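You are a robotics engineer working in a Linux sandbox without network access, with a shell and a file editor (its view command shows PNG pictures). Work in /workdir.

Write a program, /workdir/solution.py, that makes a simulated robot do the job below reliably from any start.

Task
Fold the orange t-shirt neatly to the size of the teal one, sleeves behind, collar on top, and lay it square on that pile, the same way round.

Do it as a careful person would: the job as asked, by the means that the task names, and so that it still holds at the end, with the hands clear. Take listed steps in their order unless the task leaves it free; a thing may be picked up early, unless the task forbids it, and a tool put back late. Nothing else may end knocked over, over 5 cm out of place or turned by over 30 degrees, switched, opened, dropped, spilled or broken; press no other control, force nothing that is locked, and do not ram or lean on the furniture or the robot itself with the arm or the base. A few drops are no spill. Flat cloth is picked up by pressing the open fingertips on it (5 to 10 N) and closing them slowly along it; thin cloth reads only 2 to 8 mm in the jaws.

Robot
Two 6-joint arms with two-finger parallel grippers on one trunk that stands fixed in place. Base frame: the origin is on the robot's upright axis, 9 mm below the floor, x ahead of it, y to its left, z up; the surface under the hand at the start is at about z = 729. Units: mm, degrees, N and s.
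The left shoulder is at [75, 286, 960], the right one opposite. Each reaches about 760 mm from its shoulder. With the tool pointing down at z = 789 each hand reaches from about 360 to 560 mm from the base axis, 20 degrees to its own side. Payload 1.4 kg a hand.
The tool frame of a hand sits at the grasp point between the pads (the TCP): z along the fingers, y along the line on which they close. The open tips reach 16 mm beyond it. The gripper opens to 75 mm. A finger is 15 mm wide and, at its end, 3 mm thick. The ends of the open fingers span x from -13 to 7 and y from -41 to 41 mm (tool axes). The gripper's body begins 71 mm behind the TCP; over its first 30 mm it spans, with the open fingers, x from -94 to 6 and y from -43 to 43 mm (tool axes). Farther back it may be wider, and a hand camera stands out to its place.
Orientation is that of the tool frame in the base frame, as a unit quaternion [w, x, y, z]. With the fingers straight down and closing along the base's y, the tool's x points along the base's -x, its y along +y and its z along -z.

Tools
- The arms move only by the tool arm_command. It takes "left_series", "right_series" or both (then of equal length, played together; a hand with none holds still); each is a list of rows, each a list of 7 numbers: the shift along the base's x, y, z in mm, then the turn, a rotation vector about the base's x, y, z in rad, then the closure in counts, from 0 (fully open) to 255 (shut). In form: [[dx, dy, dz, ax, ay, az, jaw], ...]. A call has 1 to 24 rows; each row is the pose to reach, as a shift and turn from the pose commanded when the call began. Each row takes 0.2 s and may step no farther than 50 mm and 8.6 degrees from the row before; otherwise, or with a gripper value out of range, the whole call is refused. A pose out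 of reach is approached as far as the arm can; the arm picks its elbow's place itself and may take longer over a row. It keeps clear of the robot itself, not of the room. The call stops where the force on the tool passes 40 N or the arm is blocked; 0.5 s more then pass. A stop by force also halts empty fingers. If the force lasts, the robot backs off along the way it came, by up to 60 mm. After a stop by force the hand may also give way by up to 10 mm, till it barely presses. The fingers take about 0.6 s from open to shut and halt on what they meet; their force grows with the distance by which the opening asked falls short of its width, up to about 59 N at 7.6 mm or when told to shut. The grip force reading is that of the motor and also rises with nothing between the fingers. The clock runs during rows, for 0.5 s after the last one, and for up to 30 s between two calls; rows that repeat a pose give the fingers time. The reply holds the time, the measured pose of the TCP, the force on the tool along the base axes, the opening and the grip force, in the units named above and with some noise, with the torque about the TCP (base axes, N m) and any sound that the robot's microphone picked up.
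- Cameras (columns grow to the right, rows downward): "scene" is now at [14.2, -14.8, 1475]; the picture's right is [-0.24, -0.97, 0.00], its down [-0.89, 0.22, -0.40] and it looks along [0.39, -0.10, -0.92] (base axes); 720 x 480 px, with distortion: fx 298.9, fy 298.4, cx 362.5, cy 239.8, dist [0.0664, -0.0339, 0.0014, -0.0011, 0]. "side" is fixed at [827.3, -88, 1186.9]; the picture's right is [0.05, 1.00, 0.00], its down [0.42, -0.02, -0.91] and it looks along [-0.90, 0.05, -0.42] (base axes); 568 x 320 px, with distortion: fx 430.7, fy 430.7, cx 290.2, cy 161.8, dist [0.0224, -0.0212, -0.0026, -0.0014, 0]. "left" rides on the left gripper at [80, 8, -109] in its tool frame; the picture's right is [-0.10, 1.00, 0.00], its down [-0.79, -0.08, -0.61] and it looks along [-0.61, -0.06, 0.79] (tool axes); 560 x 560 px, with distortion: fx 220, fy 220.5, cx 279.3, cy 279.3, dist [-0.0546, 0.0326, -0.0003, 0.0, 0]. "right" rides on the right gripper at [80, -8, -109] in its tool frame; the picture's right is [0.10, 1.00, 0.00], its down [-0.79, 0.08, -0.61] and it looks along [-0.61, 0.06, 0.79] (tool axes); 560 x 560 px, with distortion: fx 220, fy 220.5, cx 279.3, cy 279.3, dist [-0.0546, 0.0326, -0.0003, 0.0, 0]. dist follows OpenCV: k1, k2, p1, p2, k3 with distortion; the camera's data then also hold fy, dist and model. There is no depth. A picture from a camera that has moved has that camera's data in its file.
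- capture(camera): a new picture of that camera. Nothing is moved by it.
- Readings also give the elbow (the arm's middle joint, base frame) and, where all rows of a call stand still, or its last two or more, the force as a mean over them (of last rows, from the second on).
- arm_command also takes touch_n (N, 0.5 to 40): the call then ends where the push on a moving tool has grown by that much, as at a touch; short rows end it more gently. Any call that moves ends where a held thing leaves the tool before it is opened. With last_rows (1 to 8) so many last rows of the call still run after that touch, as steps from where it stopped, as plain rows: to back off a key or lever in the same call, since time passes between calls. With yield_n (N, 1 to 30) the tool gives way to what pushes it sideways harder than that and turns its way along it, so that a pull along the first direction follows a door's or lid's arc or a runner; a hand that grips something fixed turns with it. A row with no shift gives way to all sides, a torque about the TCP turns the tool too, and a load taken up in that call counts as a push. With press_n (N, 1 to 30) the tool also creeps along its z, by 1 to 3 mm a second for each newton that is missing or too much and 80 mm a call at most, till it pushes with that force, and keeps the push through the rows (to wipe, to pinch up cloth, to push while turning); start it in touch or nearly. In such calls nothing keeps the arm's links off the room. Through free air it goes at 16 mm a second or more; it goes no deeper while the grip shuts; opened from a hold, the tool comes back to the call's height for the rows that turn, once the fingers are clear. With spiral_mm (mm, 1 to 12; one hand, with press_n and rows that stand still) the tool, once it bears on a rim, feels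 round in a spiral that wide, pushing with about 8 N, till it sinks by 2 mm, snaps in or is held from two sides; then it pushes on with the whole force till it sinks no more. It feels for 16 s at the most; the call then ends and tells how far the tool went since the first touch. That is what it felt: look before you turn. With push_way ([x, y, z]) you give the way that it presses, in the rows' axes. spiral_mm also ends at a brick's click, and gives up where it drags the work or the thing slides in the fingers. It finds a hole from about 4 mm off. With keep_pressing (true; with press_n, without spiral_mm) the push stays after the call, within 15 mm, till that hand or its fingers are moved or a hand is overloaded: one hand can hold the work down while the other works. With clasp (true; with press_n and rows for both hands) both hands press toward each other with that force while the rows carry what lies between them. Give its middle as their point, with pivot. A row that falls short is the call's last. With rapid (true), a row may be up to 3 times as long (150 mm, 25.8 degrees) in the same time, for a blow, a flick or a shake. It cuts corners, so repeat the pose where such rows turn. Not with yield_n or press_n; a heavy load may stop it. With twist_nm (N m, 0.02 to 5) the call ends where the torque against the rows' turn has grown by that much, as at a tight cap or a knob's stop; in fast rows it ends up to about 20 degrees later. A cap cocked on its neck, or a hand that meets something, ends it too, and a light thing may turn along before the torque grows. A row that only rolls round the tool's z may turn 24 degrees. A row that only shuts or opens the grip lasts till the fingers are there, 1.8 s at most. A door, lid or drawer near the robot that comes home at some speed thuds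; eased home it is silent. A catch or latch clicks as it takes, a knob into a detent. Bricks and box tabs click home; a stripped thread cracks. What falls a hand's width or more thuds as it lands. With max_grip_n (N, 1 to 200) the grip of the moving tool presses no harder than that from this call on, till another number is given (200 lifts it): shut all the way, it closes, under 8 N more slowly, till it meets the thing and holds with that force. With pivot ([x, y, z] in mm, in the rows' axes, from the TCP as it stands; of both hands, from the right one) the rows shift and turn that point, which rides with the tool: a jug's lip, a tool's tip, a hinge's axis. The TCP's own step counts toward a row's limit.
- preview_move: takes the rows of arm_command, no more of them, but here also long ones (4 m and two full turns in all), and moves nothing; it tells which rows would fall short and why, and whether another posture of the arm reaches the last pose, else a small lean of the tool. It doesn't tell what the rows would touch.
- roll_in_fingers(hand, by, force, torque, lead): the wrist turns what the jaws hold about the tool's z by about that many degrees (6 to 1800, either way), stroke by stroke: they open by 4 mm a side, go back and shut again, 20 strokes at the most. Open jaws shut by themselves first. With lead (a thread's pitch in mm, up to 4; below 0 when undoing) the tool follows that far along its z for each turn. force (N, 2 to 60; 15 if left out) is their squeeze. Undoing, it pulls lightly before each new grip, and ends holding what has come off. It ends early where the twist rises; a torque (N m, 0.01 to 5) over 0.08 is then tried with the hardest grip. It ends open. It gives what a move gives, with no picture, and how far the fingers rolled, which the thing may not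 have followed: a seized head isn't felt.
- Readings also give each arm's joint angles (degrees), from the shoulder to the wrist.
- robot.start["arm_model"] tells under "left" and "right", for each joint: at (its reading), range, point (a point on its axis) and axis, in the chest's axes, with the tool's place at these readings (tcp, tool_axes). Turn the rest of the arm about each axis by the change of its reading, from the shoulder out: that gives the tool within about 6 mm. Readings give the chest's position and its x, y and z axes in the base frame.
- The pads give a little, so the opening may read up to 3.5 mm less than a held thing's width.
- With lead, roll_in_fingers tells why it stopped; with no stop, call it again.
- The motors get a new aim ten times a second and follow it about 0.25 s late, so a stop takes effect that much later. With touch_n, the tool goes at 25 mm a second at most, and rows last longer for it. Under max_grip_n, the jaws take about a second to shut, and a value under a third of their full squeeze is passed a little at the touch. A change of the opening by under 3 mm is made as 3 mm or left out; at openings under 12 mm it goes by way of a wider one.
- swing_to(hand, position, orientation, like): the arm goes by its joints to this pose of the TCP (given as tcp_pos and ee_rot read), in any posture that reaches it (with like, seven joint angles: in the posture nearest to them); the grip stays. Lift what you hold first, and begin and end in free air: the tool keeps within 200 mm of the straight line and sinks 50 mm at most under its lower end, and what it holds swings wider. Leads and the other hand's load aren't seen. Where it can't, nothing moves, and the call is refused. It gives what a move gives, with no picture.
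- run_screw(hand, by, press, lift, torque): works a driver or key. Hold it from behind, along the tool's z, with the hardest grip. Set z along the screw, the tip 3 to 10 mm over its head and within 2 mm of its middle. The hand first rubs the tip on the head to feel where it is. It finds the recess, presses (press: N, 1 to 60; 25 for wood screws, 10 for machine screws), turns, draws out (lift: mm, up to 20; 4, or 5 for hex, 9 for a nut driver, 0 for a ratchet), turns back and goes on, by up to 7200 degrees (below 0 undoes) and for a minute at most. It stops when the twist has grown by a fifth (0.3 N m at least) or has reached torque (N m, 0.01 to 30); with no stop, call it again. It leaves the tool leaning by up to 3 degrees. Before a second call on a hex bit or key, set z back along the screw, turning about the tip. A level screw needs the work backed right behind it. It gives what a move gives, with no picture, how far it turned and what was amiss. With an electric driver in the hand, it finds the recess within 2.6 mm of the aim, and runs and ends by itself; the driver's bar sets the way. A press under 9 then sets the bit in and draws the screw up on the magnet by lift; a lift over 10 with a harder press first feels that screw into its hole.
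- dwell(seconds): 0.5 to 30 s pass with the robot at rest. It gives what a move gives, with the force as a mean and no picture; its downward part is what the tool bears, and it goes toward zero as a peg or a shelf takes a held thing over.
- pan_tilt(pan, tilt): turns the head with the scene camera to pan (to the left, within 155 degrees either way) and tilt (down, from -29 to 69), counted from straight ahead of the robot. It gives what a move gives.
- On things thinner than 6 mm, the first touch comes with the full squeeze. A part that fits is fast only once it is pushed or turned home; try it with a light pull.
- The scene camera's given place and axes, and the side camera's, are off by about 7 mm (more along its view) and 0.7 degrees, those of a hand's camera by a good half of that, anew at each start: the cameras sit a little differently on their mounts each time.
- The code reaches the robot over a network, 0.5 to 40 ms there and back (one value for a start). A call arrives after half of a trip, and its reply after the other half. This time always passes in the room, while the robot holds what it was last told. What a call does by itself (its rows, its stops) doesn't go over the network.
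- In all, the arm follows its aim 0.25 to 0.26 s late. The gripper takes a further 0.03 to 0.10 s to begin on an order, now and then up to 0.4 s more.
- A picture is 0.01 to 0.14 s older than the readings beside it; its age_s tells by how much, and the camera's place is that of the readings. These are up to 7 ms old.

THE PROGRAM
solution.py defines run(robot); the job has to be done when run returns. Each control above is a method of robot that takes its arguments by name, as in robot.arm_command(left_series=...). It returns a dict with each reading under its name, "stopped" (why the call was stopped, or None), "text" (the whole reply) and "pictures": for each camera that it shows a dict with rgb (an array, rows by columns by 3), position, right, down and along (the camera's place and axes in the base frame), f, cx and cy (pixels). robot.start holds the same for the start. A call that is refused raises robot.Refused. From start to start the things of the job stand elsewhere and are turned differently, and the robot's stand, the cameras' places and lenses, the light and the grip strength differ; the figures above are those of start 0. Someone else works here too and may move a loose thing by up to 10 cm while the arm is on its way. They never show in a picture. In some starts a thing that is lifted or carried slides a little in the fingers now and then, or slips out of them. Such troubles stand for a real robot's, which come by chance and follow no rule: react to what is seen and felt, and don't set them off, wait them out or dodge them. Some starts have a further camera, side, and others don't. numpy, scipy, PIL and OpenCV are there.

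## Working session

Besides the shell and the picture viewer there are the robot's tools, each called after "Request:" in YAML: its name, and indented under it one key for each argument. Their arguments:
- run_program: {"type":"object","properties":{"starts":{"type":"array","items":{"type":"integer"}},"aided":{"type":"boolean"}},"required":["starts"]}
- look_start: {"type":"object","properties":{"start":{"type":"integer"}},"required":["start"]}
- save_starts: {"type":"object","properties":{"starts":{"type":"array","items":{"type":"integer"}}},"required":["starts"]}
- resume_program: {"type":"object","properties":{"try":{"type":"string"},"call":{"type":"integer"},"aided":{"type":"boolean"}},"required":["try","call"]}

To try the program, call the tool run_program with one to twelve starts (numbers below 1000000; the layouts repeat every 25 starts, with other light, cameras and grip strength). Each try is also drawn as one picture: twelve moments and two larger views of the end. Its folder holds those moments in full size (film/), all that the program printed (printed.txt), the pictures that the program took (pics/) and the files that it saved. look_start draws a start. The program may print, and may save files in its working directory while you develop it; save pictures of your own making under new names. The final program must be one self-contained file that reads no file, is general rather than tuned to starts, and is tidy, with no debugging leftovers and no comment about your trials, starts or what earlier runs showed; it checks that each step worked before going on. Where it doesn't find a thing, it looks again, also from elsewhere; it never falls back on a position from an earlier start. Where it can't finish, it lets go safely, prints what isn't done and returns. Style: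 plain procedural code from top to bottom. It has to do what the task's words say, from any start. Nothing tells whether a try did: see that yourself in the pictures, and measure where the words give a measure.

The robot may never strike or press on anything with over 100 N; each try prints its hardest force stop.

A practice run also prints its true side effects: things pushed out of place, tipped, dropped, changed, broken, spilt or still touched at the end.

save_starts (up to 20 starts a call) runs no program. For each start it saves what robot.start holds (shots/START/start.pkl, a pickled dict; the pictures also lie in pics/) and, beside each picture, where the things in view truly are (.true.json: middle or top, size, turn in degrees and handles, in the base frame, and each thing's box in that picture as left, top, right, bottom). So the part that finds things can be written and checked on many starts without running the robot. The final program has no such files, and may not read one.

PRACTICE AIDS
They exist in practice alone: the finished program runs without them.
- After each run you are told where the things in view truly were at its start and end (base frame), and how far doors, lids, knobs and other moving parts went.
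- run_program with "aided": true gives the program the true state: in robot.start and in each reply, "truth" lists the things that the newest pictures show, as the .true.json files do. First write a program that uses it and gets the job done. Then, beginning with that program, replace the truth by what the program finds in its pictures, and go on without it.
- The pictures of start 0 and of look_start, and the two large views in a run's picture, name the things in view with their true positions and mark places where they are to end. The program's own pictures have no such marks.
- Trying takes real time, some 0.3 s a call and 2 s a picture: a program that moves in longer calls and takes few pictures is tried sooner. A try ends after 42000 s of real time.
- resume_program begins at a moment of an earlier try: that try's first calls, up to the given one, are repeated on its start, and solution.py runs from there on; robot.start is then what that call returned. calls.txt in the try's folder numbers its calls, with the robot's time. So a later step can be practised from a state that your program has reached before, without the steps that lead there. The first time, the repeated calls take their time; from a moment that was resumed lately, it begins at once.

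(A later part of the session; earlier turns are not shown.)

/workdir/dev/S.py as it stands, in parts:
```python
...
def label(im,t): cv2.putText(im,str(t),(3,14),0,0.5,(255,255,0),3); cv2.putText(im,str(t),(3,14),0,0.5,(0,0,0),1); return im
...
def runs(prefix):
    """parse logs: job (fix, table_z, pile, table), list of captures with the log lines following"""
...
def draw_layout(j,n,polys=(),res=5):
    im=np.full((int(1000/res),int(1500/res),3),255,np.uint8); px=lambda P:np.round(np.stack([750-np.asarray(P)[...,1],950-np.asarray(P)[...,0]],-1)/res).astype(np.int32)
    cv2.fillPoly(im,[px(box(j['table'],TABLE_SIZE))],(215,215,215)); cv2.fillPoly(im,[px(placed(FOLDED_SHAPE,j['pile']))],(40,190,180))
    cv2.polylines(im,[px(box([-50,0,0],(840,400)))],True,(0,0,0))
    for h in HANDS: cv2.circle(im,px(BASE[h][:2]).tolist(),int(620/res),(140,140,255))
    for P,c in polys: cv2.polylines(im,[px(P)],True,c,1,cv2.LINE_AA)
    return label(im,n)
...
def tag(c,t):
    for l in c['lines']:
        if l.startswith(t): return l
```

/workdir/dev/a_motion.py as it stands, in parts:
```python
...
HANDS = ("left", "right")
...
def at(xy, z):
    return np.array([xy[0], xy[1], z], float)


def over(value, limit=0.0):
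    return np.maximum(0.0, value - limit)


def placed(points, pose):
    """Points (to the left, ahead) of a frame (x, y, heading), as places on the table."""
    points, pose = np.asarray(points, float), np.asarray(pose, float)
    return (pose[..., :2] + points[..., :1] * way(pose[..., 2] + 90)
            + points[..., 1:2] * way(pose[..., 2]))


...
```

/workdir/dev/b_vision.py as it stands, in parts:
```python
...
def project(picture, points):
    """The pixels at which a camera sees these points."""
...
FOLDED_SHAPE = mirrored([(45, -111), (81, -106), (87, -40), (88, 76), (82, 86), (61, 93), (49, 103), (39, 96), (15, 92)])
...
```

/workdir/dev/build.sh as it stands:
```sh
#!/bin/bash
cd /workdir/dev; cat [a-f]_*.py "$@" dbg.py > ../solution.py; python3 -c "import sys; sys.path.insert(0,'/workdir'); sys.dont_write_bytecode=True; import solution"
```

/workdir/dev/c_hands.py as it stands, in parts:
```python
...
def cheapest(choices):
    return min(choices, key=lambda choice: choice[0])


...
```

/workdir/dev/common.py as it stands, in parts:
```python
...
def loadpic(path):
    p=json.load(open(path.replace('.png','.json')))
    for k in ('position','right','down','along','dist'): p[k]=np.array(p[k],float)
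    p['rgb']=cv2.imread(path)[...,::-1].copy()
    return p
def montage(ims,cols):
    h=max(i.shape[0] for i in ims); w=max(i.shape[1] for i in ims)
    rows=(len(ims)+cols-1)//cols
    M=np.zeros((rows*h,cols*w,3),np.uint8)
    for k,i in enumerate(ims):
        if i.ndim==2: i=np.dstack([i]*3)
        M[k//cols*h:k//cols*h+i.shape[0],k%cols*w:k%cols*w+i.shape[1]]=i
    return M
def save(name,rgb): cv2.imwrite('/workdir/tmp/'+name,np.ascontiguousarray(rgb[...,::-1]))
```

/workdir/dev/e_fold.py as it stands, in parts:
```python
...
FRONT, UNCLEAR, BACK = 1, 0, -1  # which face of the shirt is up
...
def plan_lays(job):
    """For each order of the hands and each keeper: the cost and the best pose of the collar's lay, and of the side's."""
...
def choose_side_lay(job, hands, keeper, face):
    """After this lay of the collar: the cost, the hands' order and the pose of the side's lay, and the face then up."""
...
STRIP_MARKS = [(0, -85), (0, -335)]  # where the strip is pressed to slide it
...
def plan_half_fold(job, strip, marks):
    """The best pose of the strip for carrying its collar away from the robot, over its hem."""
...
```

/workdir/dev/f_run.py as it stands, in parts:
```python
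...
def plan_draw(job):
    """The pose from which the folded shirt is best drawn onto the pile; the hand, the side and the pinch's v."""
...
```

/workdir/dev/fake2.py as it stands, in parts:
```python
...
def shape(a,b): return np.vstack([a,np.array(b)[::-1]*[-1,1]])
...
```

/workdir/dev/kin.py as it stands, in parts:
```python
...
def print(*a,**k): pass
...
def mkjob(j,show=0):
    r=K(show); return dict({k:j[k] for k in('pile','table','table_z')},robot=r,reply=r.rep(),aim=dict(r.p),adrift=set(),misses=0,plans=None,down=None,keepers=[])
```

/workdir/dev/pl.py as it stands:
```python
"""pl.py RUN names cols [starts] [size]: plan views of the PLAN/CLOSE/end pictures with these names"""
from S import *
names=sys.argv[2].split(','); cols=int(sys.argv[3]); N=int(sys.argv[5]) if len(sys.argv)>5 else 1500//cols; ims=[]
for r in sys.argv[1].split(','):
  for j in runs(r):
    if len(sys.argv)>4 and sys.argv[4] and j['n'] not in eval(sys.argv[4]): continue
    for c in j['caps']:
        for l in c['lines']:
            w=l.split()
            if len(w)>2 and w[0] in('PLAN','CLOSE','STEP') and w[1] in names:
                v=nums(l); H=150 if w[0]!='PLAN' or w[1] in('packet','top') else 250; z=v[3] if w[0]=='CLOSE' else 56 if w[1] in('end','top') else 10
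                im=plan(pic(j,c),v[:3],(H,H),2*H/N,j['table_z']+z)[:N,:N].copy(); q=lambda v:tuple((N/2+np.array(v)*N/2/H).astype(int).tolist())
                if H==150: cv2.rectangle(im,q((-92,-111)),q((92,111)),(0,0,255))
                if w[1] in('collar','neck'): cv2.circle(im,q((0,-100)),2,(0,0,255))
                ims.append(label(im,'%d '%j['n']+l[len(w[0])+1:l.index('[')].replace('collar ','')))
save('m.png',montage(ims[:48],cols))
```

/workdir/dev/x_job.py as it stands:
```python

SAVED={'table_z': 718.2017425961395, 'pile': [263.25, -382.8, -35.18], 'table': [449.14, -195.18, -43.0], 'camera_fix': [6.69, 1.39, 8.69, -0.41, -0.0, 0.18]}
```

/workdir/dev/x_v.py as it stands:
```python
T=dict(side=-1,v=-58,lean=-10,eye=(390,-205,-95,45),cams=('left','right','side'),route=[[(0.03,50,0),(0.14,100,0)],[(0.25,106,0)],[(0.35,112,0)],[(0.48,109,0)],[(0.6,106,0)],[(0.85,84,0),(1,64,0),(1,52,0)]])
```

```bash
cd /workdir/dev; grep -v capture ../runs/055_start374/log.txt | cut -c1-150 | uniq | head -30; cat > eye.py <<'E'
"""eye.py RUN: crops about the pile from the SEQ pictures, one row a camera"""
from S import *
N=int(sys.argv[2]) if len(sys.argv)>2 else 230; rows={}
for j in runs(sys.argv[1]):
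    for c in j['caps']:
        if not tag(c,'SEQ'): continue
        cam=c['f'].split('_')[-1][:-4]; p=loadpic(c['f']); t=c['truth']; m=at((j['pile'][:2]+np.array(eval(sys.argv[3]) if len(sys.argv)>3 else j['pile'][:2]))/2,j['table_z']+50)
        x,y=project(p,[m])[0]; s=p['f']*380/((m-p['position'])@p['along'])
        im=cv2.resize(p['rgb'],(N,N),interpolation=cv2.INTER_AREA) if np.linalg.norm(m-p['position'])<330 else cv2.warpAffine(p['rgb'],np.array([[N/s,0,N/2-N/s*x],[0,N/s,N/2-N/s*y]]),(N,N),flags=cv2.INTER_CUBIC)
        rows.setdefault(cam,[]).append(label(im,tag(c,'SEQ')))
save('m.png',montage(sum(rows.values(),[]),max(map(len,rows.values()))))
E
python3 eye.py 055 240 "[280,-600]"
```

```text
None 718.2017425961395 [ 263.25 -382.8   -35.18] [ 449.14 -195.18  -43.  ] [ 6.69  1.39  8.69 -0.41 -0.    0.18]
PLAN packet 169 211 8 [ 279.69 -662.36  -33.28]
#2 t309.6 arm_c n12 | l [ 384 -195  786] F[-2  2  2] w74.4
#3 t311.0 arm_c n4 | r [ 264 -569  864] F[-3  2  0] w56.0
#4 t312.2 arm_c n3 | r [ 267 -573  756] F[-1  1  1] w56.0
#5 t313.7 arm_c n5 | r [ 265 -574  742] F[ 2  0 12] w56.0
#6 t319.3 arm_c n1 | r [ 263 -583  743] F[-1  0 10] w8.4
<< pinch r [ 268. -575.] yaw-18 lean-10 True
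#7 t322.8 arm_c n14 | r [ 262 -534  824] F[ 3 -2 -2] w8.0
SEQ 0.14 100 0
#11 t324.4 arm_c n4 | r [ 261 -504  831] F[ 2 -2 -2] w8.0
SEQ 0.25 106 0
#15 t325.9 arm_c n4 | r [ 260 -477  837] F[ 2 -3 -1] w8.0
SEQ 0.35 112 0
#19 t327.7 arm_c n5 | r [ 256 -441  835] F[ 4 -3 -2] w8.0
SEQ 0.48 109 0
PILE MOVED folded teal t-shirt [262.0, -382.0, 750.0] [261.0, -377.0, 750.0] -126.0 -127.0
#23 t329.2 arm_c n4 | r [ 255 -408  833] F[ 2 -3 -1] w8.0
SEQ 0.6 106 0
PILE MOVED folded teal t-shirt [261.0, -377.0, 750.0] [261.0, -310.0, 750.0] -127.0 -131.0
PILE MOVED folded blue t-shirt [266.0, -377.0, 729.0] [263.0, -334.0, 729.0] -129.0 -131.0
#27 t333.6 arm_c n17 | r [ 252 -300  786] F[-2  0  9] w8.0
SEQ 1 52 0
#31 t335.5 arm_c n1 | r [ 251 -302  789] F[-1  1  0] w50.4
#32 t337.1 arm_c n5 | r [ 285 -298  894] F[-1  1 -2] w50.4
#33 t340.2 arm_c n12 | l [ 188  538 1000] F[2 3 2] w74.4 | r [ 183 -536  990] F[ 1 -2  0] w50.4
PLAN top 162 191 5 [ 263.41 -382.57  -35.37] [ 3.16 -5.95 -0.6 ]
#35 t342.0 arm_c n5 | r [ 290 -382  887] F[-4  0  0] w75.2
CLOSE T [ 263.41 -382.57  -35.37] 57.0
#37 t343.6 arm_c n5 | l [ 189  538 1000] F[1 1 0] w74.4 | r [ 182 -538  991] F[ 2 -4  2] w75.2
```

View /workdir/tmp/m.png

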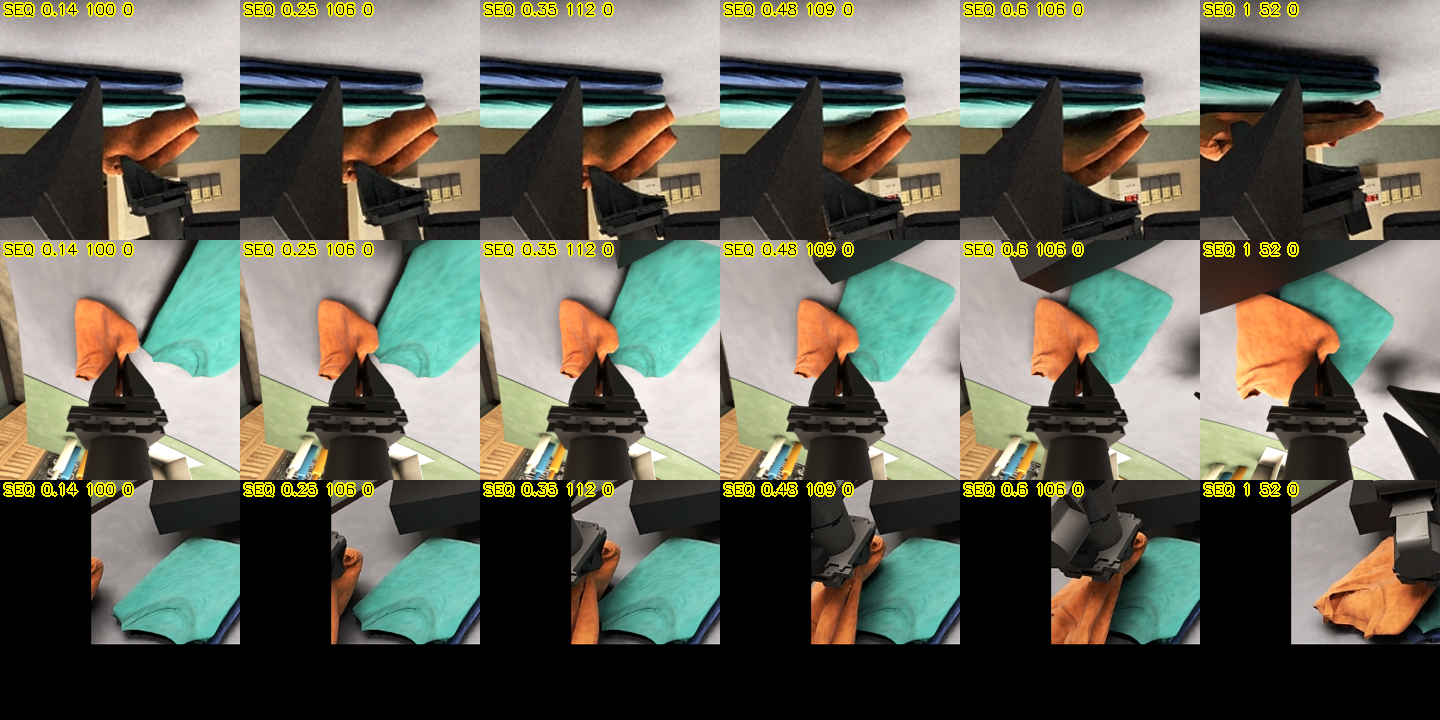

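```bash
cd /workdir/dev; cat > tv.sh <<'E'
#!/bin/bash
cd /workdir/dev; echo "T=dict($1)" > x_v.py; ./build.sh x_job.py x_res.py x_t.py x_v.py
E
cat > to.sh <<'E'
#!/bin/bash
cd /workdir/dev; d=$(ls -d ../runs/* | tail -1); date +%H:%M; grep "SEQ\|MOVED folded teal\|PLAN top\|PLAN packet\|!!\|Error" $d/log.txt | uniq | sed 's/PILE MOVED folded teal t-shirt \[[^]]*\]/ teal/' | cut -c1-200 | tr '\n' ';'; grep -B1 "<< pinch" $d/log.txt | cut -c1-100
E
chmod +x tv.sh to.sh; ./tv.sh "side=-1,v=-58,lean=-10,cams=('right','side'),route=[[(0.03,50,0),(0.14,100,0),(0.35,112,0),(0.5,106,0)],[(0.62,75,0)],[(0.72,64,0)],[(0.82,62,0)],[(0.91,62,0)],[(1,62,0),(1,54,0)]]"
```

```text
(no output)
```

Request:
resume_program:
  try: "054_start374"
  call: 154
  aided: true

```text
start 374: the program ran to its end; ended at 335 s after 31 calls; force stops 0; side effects: none; picture: runs/056_start374/film.png
truly, at the start (base frame, mm): orange t-shirt middle [428.0, -93.0, 749.0], its own corners (two of the hem, then the upper outer ends) [[402.0, -67.0, 720.0], [413.0, -113.0, 720.0], [390.0, -176.0, 720.0], [497.0, -28.0, 720.0]], the middle of its top edge [480.0, -131.0, 720.0], 21% lying open; folded teal t-shirt middle [262.0, -382.0, 750.0], turned -126.0 degrees; folded blue t-shirt middle [266.0, -377.0, 729.0], turned -129.0 degrees
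truly, at the end (base frame, mm): orange t-shirt middle [253.0, -376.0, 762.0], its own corners (two of the hem, then the upper outer ends) [[308.0, -421.0, 742.0], [288.0, -479.0, 721.0], [281.0, -348.0, 776.0], [232.0, -417.0, 761.0]], the middle of its top edge [323.0, -439.0, 728.0], 22% lying open; folded teal t-shirt middle [251.0, -290.0, 750.0], turned -126.0 degrees; folded blue t-shirt middle [256.0, -294.0, 729.0], turned -129.0 degrees
```

```bash
cd /workdir/dev; ./to.sh; ./tv.sh "side=-1,v=-58,lean=-10,cams=('right','side'),route=[[(0.03,50,0),(0.14,100,0),(0.35,112,0),(0.5,120,0)],[(0.62,135,0)],[(0.72,145,0)],[(0.82,140,0)],[(0.91,115,0)],[(1,66,0),(1,54,0)]]"
```

```text
13:51
PLAN packet 169 211 9 [ 279.51 -662.04  -33.79];SEQ 0.5 106 0;SEQ 0.62 75 0; teal [259.0, -364.0, 750.0] -126.0 -127.0;SEQ 0.72 64 0; teal [254.0, -339.0, 750.0] -127.0 -126.0;SEQ 0.82 62 0; teal [252.0, -315.0, 750.0] -126.0 -126.0;SEQ 0.91 62 0; teal [251.0, -290.0, 750.0] -126.0 -126.0;SEQ 1 54 0;PLAN top 150 179 6 [ 263.45 -382.62  -35.29] [  7.49 -11.59   2.51];#5 t312.0 arm_c n1 | r [ 264 -583  743] F[ 1 -2 11] w7.2
<< pinch r [ 268. -574.] yaw-19 lean-10 True
```

Request:
resume_program:
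  try: "054_start374"
  call: 154
  aided: true

```text
start 374: the program ran to its end; ended at 336 s after 31 calls; force stops 0; side effects: none; picture: runs/057_start374/film.png
truly, at the start (base frame, mm): orange t-shirt middle [428.0, -93.0, 749.0], its own corners (two of the hem, then the upper outer ends) [[402.0, -67.0, 720.0], [413.0, -113.0, 720.0], [390.0, -176.0, 720.0], [497.0, -28.0, 720.0]], the middle of its top edge [480.0, -131.0, 720.0], 21% lying open; folded teal t-shirt middle [262.0, -382.0, 750.0], turned -126.0 degrees; folded blue t-shirt middle [266.0, -377.0, 729.0], turned -129.0 degrees
truly, at the end (base frame, mm): orange t-shirt middle [259.0, -374.0, 775.0], its own corners (two of the hem, then the upper outer ends) [[322.0, -419.0, 766.0], [283.0, -500.0, 766.0], [288.0, -343.0, 776.0], [243.0, -415.0, 775.0]], the middle of its top edge [344.0, -443.0, 760.0], 25% lying open; folded teal t-shirt middle [260.0, -362.0, 750.0], turned -125.0 degrees; folded blue t-shirt middle [266.0, -377.0, 729.0], turned -129.0 degrees
```

```bash
cd /workdir/dev; ./to.sh; sed -i 's/rows.setdefault(cam,/rows.setdefault(cam+j["dir"],/' eye.py; python3 eye.py "05[67]" 240 "[280,-500]"
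```

```text
13:56
PLAN packet 169 211 9 [ 279.51 -662.04  -33.79];SEQ 0.5 120 0; teal [261.0, -376.0, 750.0] -126.0 -126.0;SEQ 0.62 135 0; teal [260.0, -362.0, 750.0] -126.0 -125.0;SEQ 0.72 145 0;SEQ 0.82 140 0;SEQ 0.91 115 0;SEQ 1 54 0;PLAN top 179 210 8 [ 263.45 -382.62  -35.29] [0.62 3.99 2.09];#5 t312.0 arm_c n1 | r [ 264 -583  743] F[ 0 -1 11] w7.2
<< pinch r [ 268. -574.] yaw-19 lean-10 True
```

View /workdir/tmp/m.png

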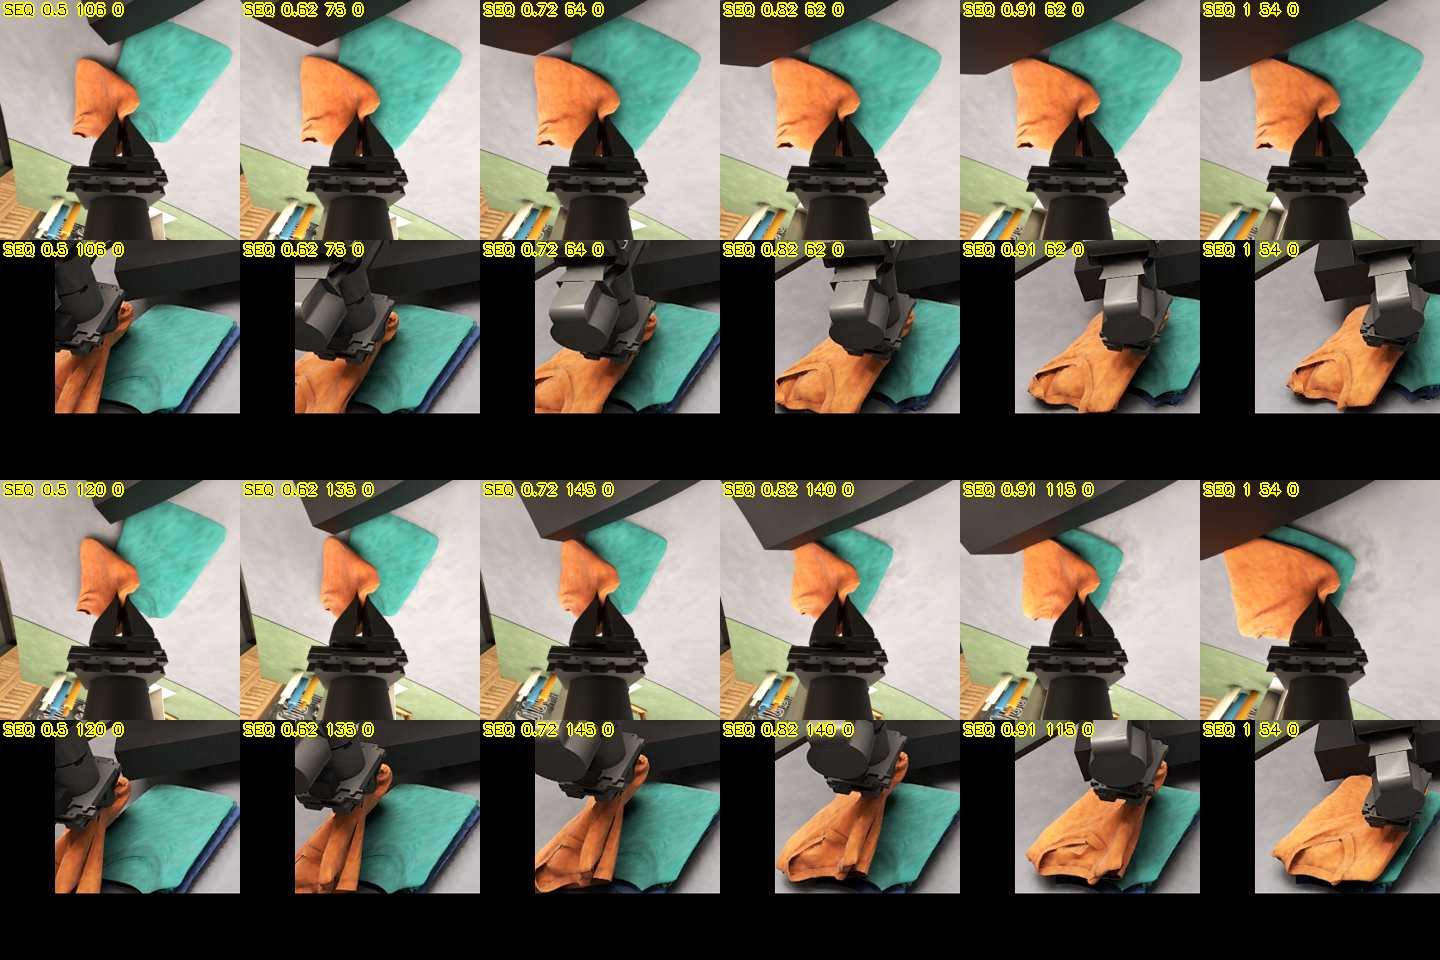

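```bash
cd /workdir/dev; ./tv.sh "side=-1,v=-58,lean=-10,tilt_axis=105,cams=('side',),route=[[(0.03,50,0),(0.14,100,-12),(0.35,112,-25),(0.5,120,-25)],[(0.62,130,-25)],[(0.72,135,-25)],[(0.82,130,-20)],[(0.91,110,-12)],[(1,66,0),(1,54,0)]]"
```

```text
(no output)
```

Request:
resume_program:
  try: "054_start374"
  call: 154
  aided: true

```text
start 374: the program ran to its end; ended at 335 s after 25 calls; force stops 0; side effects: none; picture: runs/058_start374/film.png
truly, at the start (base frame, mm): orange t-shirt middle [428.0, -93.0, 749.0], its own corners (two of the hem, then the upper outer ends) [[402.0, -67.0, 720.0], [413.0, -113.0, 720.0], [390.0, -176.0, 720.0], [497.0, -28.0, 720.0]], the middle of its top edge [480.0, -131.0, 720.0], 21% lying open; folded teal t-shirt middle [262.0, -382.0, 750.0], turned -126.0 degrees; folded blue t-shirt middle [266.0, -377.0, 729.0], turned -129.0 degrees
truly, at the end (base frame, mm): orange t-shirt middle [263.0, -372.0, 775.0], its own corners (two of the hem, then the upper outer ends) [[337.0, -410.0, 767.0], [303.0, -508.0, 778.0], [289.0, -337.0, 777.0], [250.0, -415.0, 774.0]], the middle of its top edge [338.0, -428.0, 767.0], 25% lying open; folded teal t-shirt middle [262.0, -381.0, 750.0], turned -126.0 degrees; folded blue t-shirt middle [266.0, -377.0, 729.0], turned -129.0 degrees
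```

```bash
cd /workdir/dev; ./to.sh; ./tv.sh "side=-1,v=-58,lean=-10,cams=('side',),route=[[(0.03,50,0),(0.14,90,0),(0.35,115,0),(0.5,150,0)],[(0.62,170,0)],[(0.72,165,0)],[(0.82,145,0)],[(0.91,115,0)],[(1,66,0),(1,54,0)]]"
```

```text
14:01
PLAN packet 169 211 9 [ 279.51 -662.04  -33.79];SEQ 0.5 120 -25;SEQ 0.62 130 -25;SEQ 0.72 135 -25;SEQ 0.82 130 -20;SEQ 0.91 110 -12;SEQ 1 54 0;PLAN top 184 207 5 [ 263.45 -382.62  -35.29] [-0.21  3.99  8.59];#5 t312.2 arm_c n1 | r [ 263 -582  743] F[ 0 -1 11] w7.2
<< pinch r [ 268. -574.] yaw-19 lean-10 True
```

Request:
resume_program:
  try: "054_start374"
  call: 154
  aided: true

```text
start 374: the program ran to its end; ended at 337 s after 25 calls; force stops 0; side effects: none; picture: runs/059_start374/film.png
truly, at the start (base frame, mm): orange t-shirt middle [428.0, -93.0, 749.0], its own corners (two of the hem, then the upper outer ends) [[402.0, -67.0, 720.0], [413.0, -113.0, 720.0], [390.0, -176.0, 720.0], [497.0, -28.0, 720.0]], the middle of its top edge [480.0, -131.0, 720.0], 21% lying open; folded teal t-shirt middle [262.0, -382.0, 750.0], turned -126.0 degrees; folded blue t-shirt middle [266.0, -377.0, 729.0], turned -129.0 degrees
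truly, at the end (base frame, mm): orange t-shirt middle [262.0, -374.0, 775.0], its own corners (two of the hem, then the upper outer ends) [[326.0, -421.0, 765.0], [289.0, -506.0, 767.0], [289.0, -340.0, 777.0], [248.0, -415.0, 773.0]], the middle of its top edge [342.0, -430.0, 765.0], 26% lying open; folded teal t-shirt middle [261.0, -381.0, 750.0], turned -126.0 degrees; folded blue t-shirt middle [266.0, -377.0, 729.0], turned -129.0 degrees
```

```bash
cd /workdir/dev; ./to.sh; python3 eye.py "05[89]" 240 "[280,-500]"; cp ../tmp/m.png ../tmp/a.png; python3 pl.py "05[789]" top,T 6 "" 240; python3 -c "
import cv2,numpy as np
cv2.imwrite('/workdir/tmp/m.png',np.vstack([cv2.imread('/workdir/tmp/a.png'),cv2.imread('/workdir/tmp/m.png')]))"
```

```text
14:05
PLAN packet 169 211 9 [ 279.51 -662.04  -33.79];SEQ 0.5 150 0;SEQ 0.62 170 0;SEQ 0.72 165 0;SEQ 0.82 145 0;SEQ 0.91 115 0;SEQ 1 54 0;PLAN top 188 209 7 [ 263.45 -382.62  -35.29] [-0.34  5.31  4.85];#5 t312.0 arm_c n1 | r [ 264 -583  743] F[ 1 -2 11] w7.2
<< pinch r [ 268. -574.] yaw-19 lean-10 True
```

View /workdir/tmp/m.png

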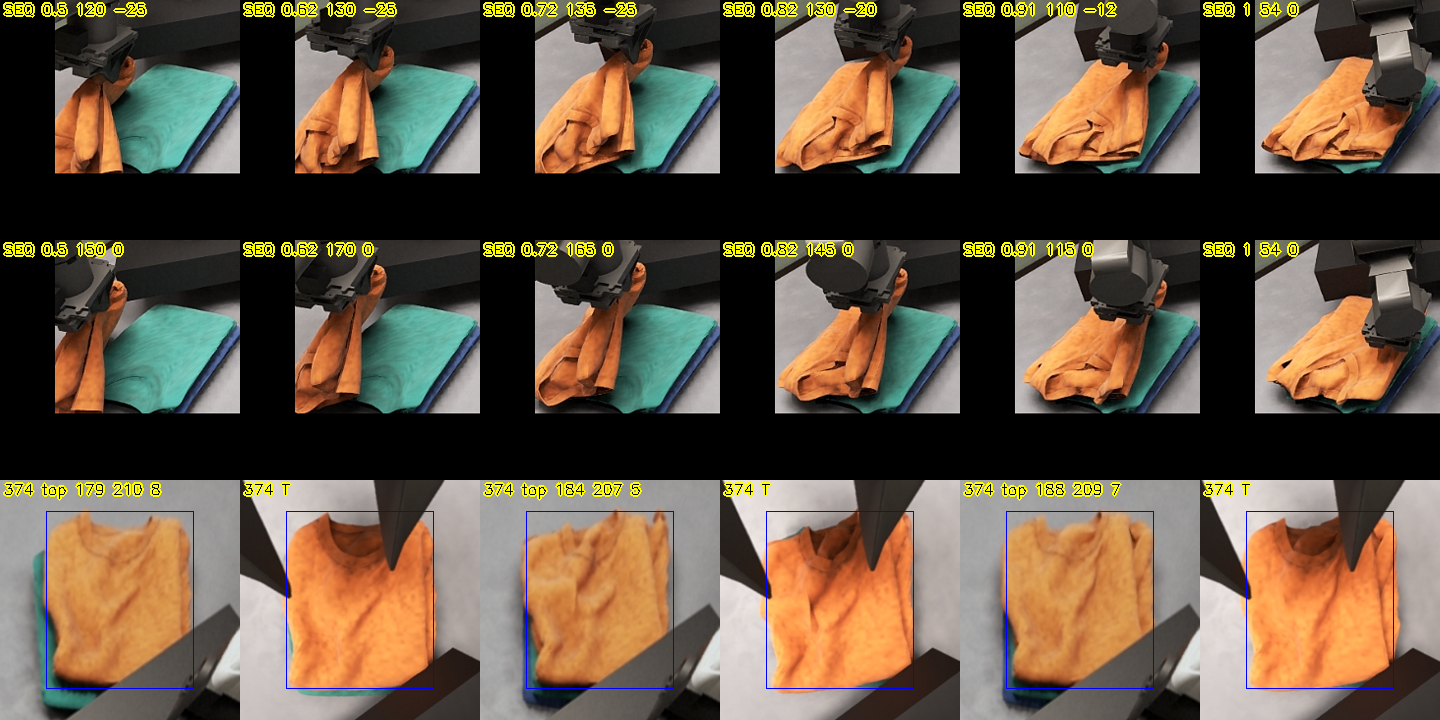

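```bash
cd /workdir/dev; ./tv.sh "side=-1,v=-58,lean=-10,stage=(-235,135,0),cams=('side',),pat=1,route=[[(0.03,50,0),(0.14,90,0),(0.3,112,0),(0.45,140,0)],[(0.58,156,0)],[(0.7,156,0)],[(0.82,140,0)],[(0.91,112,0)],[(1,66,0),(1,54,0)]]"
```

```text
(no output)
```

Request:
resume_program:
  try: "054_start374"
  call: 154
  aided: true

```text
start 374: the program ran to its end; ended at 358 s after 35 calls; force stops 0; side effects: guest tee is still touched; picture: runs/060_start374/film.png
truly, at the start (base frame, mm): orange t-shirt middle [428.0, -93.0, 749.0], its own corners (two of the hem, then the upper outer ends) [[402.0, -67.0, 720.0], [413.0, -113.0, 720.0], [390.0, -176.0, 720.0], [497.0, -28.0, 720.0]], the middle of its top edge [480.0, -131.0, 720.0], 21% lying open; folded teal t-shirt middle [262.0, -382.0, 750.0], turned -126.0 degrees; folded blue t-shirt middle [266.0, -377.0, 729.0], turned -129.0 degrees
truly, at the end (base frame, mm): orange t-shirt middle [251.0, -381.0, 774.0], its own corners (two of the hem, then the upper outer ends) [[317.0, -424.0, 769.0], [278.0, -507.0, 770.0], [279.0, -350.0, 776.0], [230.0, -425.0, 776.0]], the middle of its top edge [332.0, -446.0, 766.0], 25% lying open; folded teal t-shirt middle [262.0, -381.0, 750.0], turned -126.0 degrees; folded blue t-shirt middle [266.0, -377.0, 729.0], turned -129.0 degrees
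```

```bash
cd /workdir/dev; ./to.sh; ./tv.sh "side=-1,v=-45,lean=-10,stage=(-235,115,0),cams=('side',),pat=1,route=[[(0.03,50,0),(0.14,90,0),(0.3,112,0),(0.45,132,0)],[(0.58,142,0)],[(0.7,142,0)],[(0.82,132,0)],[(0.91,108,0)],[(1,66,0),(1,54,0)]]"
```

```text
14:15
PLAN packet 169 211 9 [ 279.51 -662.04  -33.79];SEQ 0.45 140 0;SEQ 0.58 156 0;SEQ 0.7 156 0;SEQ 0.82 140 0;SEQ 0.91 112 0;SEQ 1 54 0;PLAN top 179 216 2 [ 263.45 -382.79  -35.28] [-10.26  -2.29   1.95];#10 t326.6 arm_c n1 | r [ 237 -579  744] F[ 0  0 11] w6.4
<< pinch r [ 244. -570.] yaw-20 lean-10 True
```

Request:
resume_program:
  try: "054_start374"
  call: 154
  aided: true

```text
start 374: the program ran to its end; ended at 357 s after 34 calls; force stops 0; side effects: none; picture: runs/061_start374/film.png
truly, at the start (base frame, mm): orange t-shirt middle [428.0, -93.0, 749.0], its own corners (two of the hem, then the upper outer ends) [[402.0, -67.0, 720.0], [413.0, -113.0, 720.0], [390.0, -176.0, 720.0], [497.0, -28.0, 720.0]], the middle of its top edge [480.0, -131.0, 720.0], 21% lying open; folded teal t-shirt middle [262.0, -382.0, 750.0], turned -126.0 degrees; folded blue t-shirt middle [266.0, -377.0, 729.0], turned -129.0 degrees
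truly, at the end (base frame, mm): orange t-shirt middle [248.0, -377.0, 774.0], its own corners (two of the hem, then the upper outer ends) [[317.0, -412.0, 766.0], [282.0, -507.0, 765.0], [270.0, -343.0, 772.0], [231.0, -418.0, 775.0]], the middle of its top edge [346.0, -438.0, 761.0], 26% lying open; folded teal t-shirt middle [261.0, -364.0, 750.0], turned -127.0 degrees; folded blue t-shirt middle [266.0, -376.0, 729.0], turned -129.0 degrees
```

```bash
cd /workdir/dev; ./to.sh; cat > two.sh <<'E'
#!/bin/bash
cd /workdir/dev; python3 eye.py "$1" 230 "$2"; cp ../tmp/m.png ../tmp/a.png; python3 pl.py "$1" packet,top,T 8 "" 200; python3 -c "
import cv2,numpy as np
a,b=cv2.imread('/workdir/tmp/a.png'),cv2.imread('/workdir/tmp/m.png'); w=max(a.shape[1],b.shape[1])
cv2.imwrite('/workdir/tmp/m.png',np.vstack([np.pad(x,((0,0),(0,w-x.shape[1]),(0,0))) for x in(a,b)]))"
E
chmod +x two.sh; ./two.sh "06[01]" "[280,-500]"
```

```text
14:21
PLAN packet 169 211 9 [ 279.51 -662.04  -33.79];SEQ 0.45 132 0;SEQ 0.58 142 0; teal [262.0, -370.0, 750.0] -126.0 -126.0;SEQ 0.7 142 0; teal [261.0, -365.0, 750.0] -126.0 -127.0;SEQ 0.82 132 0;SEQ 0.91 108 0;SEQ 1 54 0;PLAN top 184 262 4 [ 263.42 -382.61  -35.29] [-11.9  -24.82   6.88];#10 t326.3 arm_c n1 | r [ 241 -579  744] F[ 0  0 12] w6.8
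<< pinch r [ 245. -570.] yaw-20 lean-10 True
```

View /workdir/tmp/m.png

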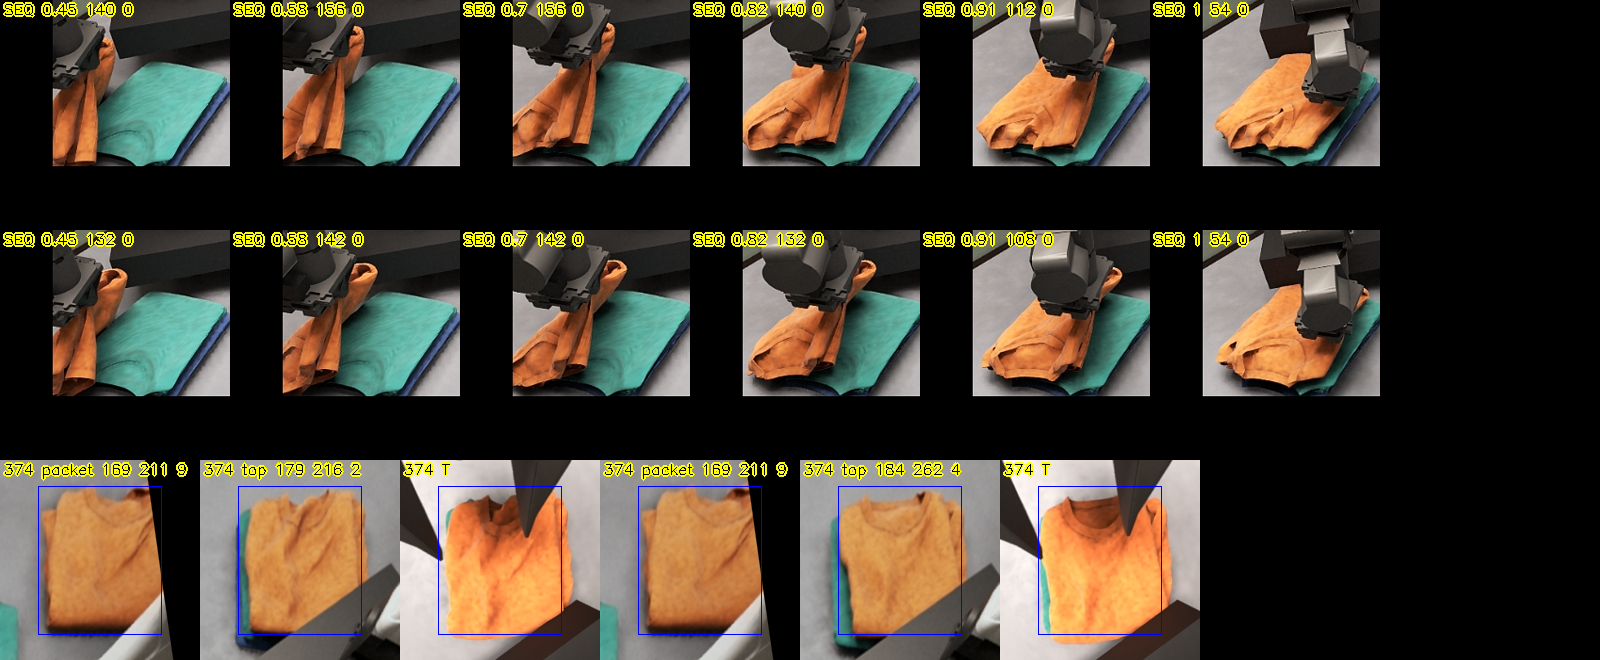

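```bash
cd /workdir/dev; tail -16 ../runs/060_start374/log.txt | cut -c1-200; python3 -c "
import cv2
a=cv2.imread('/workdir/runs/060_start374/film.png'); print(a.shape); cv2.imwrite('/workdir/tmp/m.png',cv2.resize(a[a.shape[0]*11//20:],None,fx=.8,fy=.8))"
```

```text
#25 t344.8 arm_c n5 | r [ 284 -298  896] F[-3 -1 -1] w49.6
#26 t346.6 arm_c n6 | l [186 536 996] F[ 0  0 -2] w31.6 | r [ 181 -536  990] F[ 0 -1 -3] w49.6
>> pat_down
#27 t348.2 arm_c n5 | r [ 225 -302  865] F[ 0 -2  0] w74.8
#28 t350.9 arm_c n10 | r [ 221 -300  826] F[-1  0 -2] w74.8
#29 t351.6 arm_c n1 | r [ 221 -300  826] F[ 0 -1 -2] w74.8
#30 t353.0 arm_c n4 | r [ 287 -308  898] F[-5  0 -1] w74.8
#31 t354.6 arm_c n5 | l [186 536 996] F[ 0  0 -1] w31.6 | r [ 185 -537  989] F[ 0  1 -3] w74.8
#32 capture scene ([[317.0, -424.0, 769.0], [278.0, -507.0, 770.0], [279.0, -350.0, 776.0], [230.0, -425.0, 776.0]], [332.0, -446.0, 766.0], 0.25, 800.0)
PLAN top 179 216 2 [ 263.45 -382.79  -35.28] [-10.26  -2.29   1.95]
#33 t356.4 arm_c n5 | r [ 288 -382  888] F[-3  1  0] w74.8
#34 capture right ([[317.0, -424.0, 769.0], [278.0, -507.0, 770.0], [279.0, -350.0, 776.0], [230.0, -425.0, 776.0]], [332.0, -446.0, 766.0], 0.25, 800.0)
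CLOSE T [ 263.45 -382.79  -35.28] 57.0
#35 t358.0 arm_c n5 | l [186 536 996] F[ 0  1 -1] w31.6 | r [ 183 -539  993] F[2 0 0] w74.8
TRUTH {'orange t-shirt': {'centre': [251.0, -381.0, 774.0], 'corners': [[137.0, -412.0, 766.0], [287.0, -510.0, 772.0], [372.0, -372.0, 767.0], [222.0, -260.0, 782.0]], 'top_z': 800.0, 'own_corners': 
<< lies_neatly True
(1000, 1280, 3)
```

View /workdir/tmp/m.png

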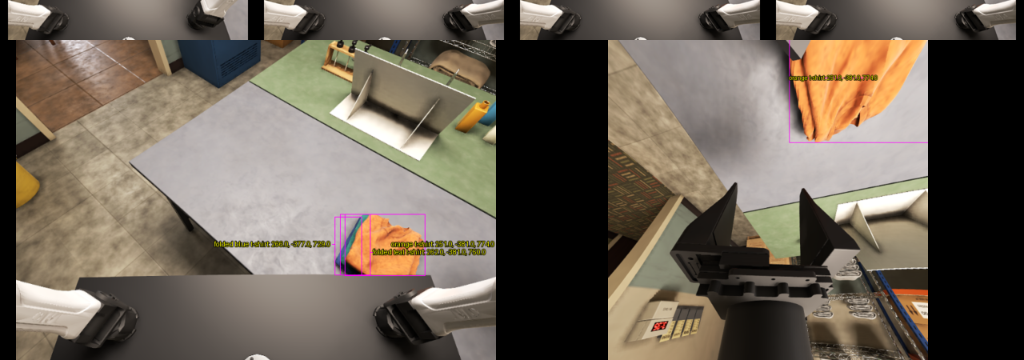

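```bash
cd /workdir/dev; grep -h TRUTH ../runs/0{57,58,59,60,61}_start374/log.txt | cut -c1-200; ls ../runs/060_start374/ ../runs/060_start374/film; python3 -c "
import cv2,glob,numpy as np
f=sorted(glob.glob('/workdir/runs/060_start374/pics/*side.png'))[-1]
a=cv2.imread(f); b=cv2.imread('/workdir/runs/054_start363/pics/000_side.png'); x=np.hstack([a,b]); cv2.imwrite('/workdir/tmp/m.png',cv2.resize((255*(x/255.)**.55).astype(np.uint8),None,fx=1.3,fy=1.3))"; cat ../runs/060_start374/printed.txt | head
```

```text
TRUTH {'orange t-shirt': {'centre': [259.0, -374.0, 775.0], 'corners': [[141.0, -387.0, 771.0], [292.0, -503.0, 770.0], [386.0, -366.0, 768.0], [235.0, -257.0, 788.0]], 'top_z': 805.0, 'own_corners': 
TRUTH {'orange t-shirt': {'centre': [263.0, -372.0, 775.0], 'corners': [[149.0, -399.0, 770.0], [300.0, -517.0, 758.0], [382.0, -350.0, 772.0], [226.0, -257.0, 784.0]], 'top_z': 806.0, 'own_corners': 
TRUTH {'orange t-shirt': {'centre': [262.0, -374.0, 775.0], 'corners': [[145.0, -393.0, 775.0], [297.0, -509.0, 769.0], [388.0, -359.0, 767.0], [232.0, -257.0, 786.0]], 'top_z': 801.0, 'own_corners': 
TRUTH {'orange t-shirt': {'centre': [251.0, -381.0, 774.0], 'corners': [[137.0, -412.0, 766.0], [287.0, -510.0, 772.0], [372.0, -372.0, 767.0], [222.0, -260.0, 782.0]], 'top_z': 800.0, 'own_corners': 
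TRUTH {'orange t-shirt': {'centre': [248.0, -377.0, 774.0], 'corners': [[131.0, -404.0, 768.0], [291.0, -507.0, 769.0], [378.0, -359.0, 771.0], [209.0, -260.0, 777.0]], 'top_z': 797.0, 'own_corners': 
../runs/060_start374/:
calls.txt
film
film.png
log.txt
pics
printed.txt
solution.py

../runs/060_start374/film:
00_305s.png
01_306s.png
02_306s.png
03_316s.png
04_316s.png
05_335s.png
06_335s.png
07_353s.png
08_353s.png
09_355s.png
10_355s.png
11_358s.png
```

View /workdir/tmp/m.png

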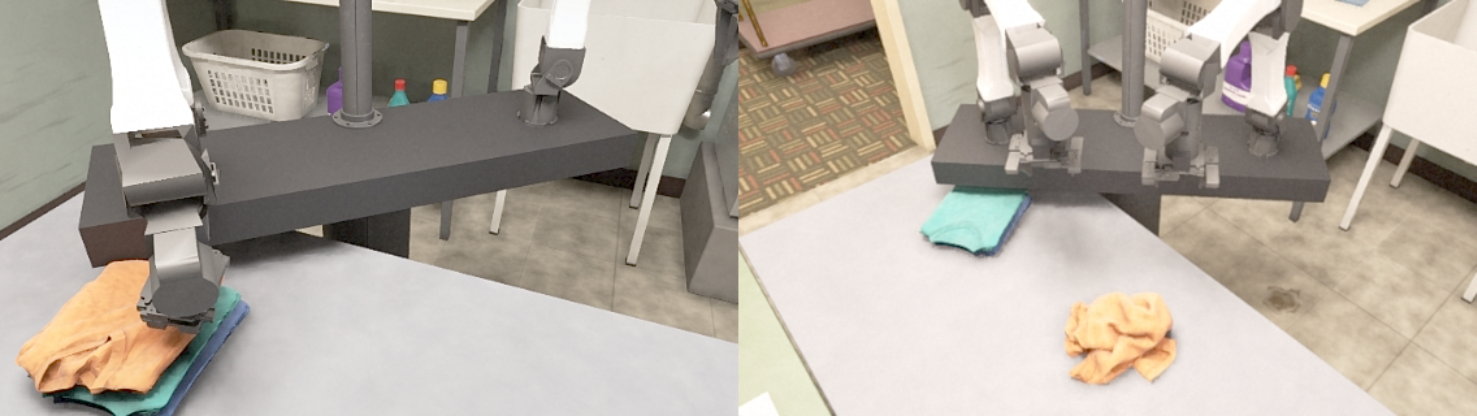

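```bash
cd /workdir/dev; cat > t8.py <<'E'
exec(open('kin.py').read())
L=pickle.load(open('layouts.pkl','rb'))
for j in runs('054'): L[j['n']]={k:j[k] for k in('pile','table','table_z')}
pickle.dump(L,open('layouts.pkl','wb'))
top=[(0,-12),(29,-9),(47,0),(62,-15)]; FULL=top+[(140,-40),(252,-93),(198,-177),(150,-172),(151,-428)]; NARROW=top+[(90,-23),(84,-428)]
def shape(a,b): return np.vstack([a,np.array(b)[::-1]*[-1,1]])
ims=[]
for n in eval(sys.argv[1]):
    job=mkjob(L[n]); a,b=plan_lays(job)
    _, hands, keeper, pose = cheapest((cost + 2 * over(cost, 250) + choose_side_lay(job, hands, keeper, FRONT)[0] + 150 * (hands != HANDS), hands, keeper, pose) for (hands, keeper), (cost, pose) in a.items())
    c,order,p,_=choose_side_lay(job,hands,keeper,FRONT); side=1 if order[0]==keeper else -1; neck=np.r_[placed([-side*230,90],p),p[2]-side*95]
    goal=plan_half_fold(job,neck,dict(zip(order[::-side],STRIP_MARKS))); st,d=plan_draw(job)
    ims.append(draw_layout(job,'%d %s%s %.0f %s %.0f %s'%(n,'ta'[hands!=HANDS],keeper[0],a[hands,keeper][0],'ta'[order!=HANDS],c,d),[(placed(shape(FULL[:8],FULL[:8]),pose),(255,0,255)),(placed(shape(*[FULL,NARROW][::side]),neck),(255,120,0)),(placed(shape(NARROW,NARROW),goal),(0,150,0)),(placed(FOLDED_SHAPE,st),(255,0,0))],4))
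save('m.png',montage(ims,4))
E
python3 t8.py "[362,366,367,369,370,21,112,8]"
```

```text
(no output)
```

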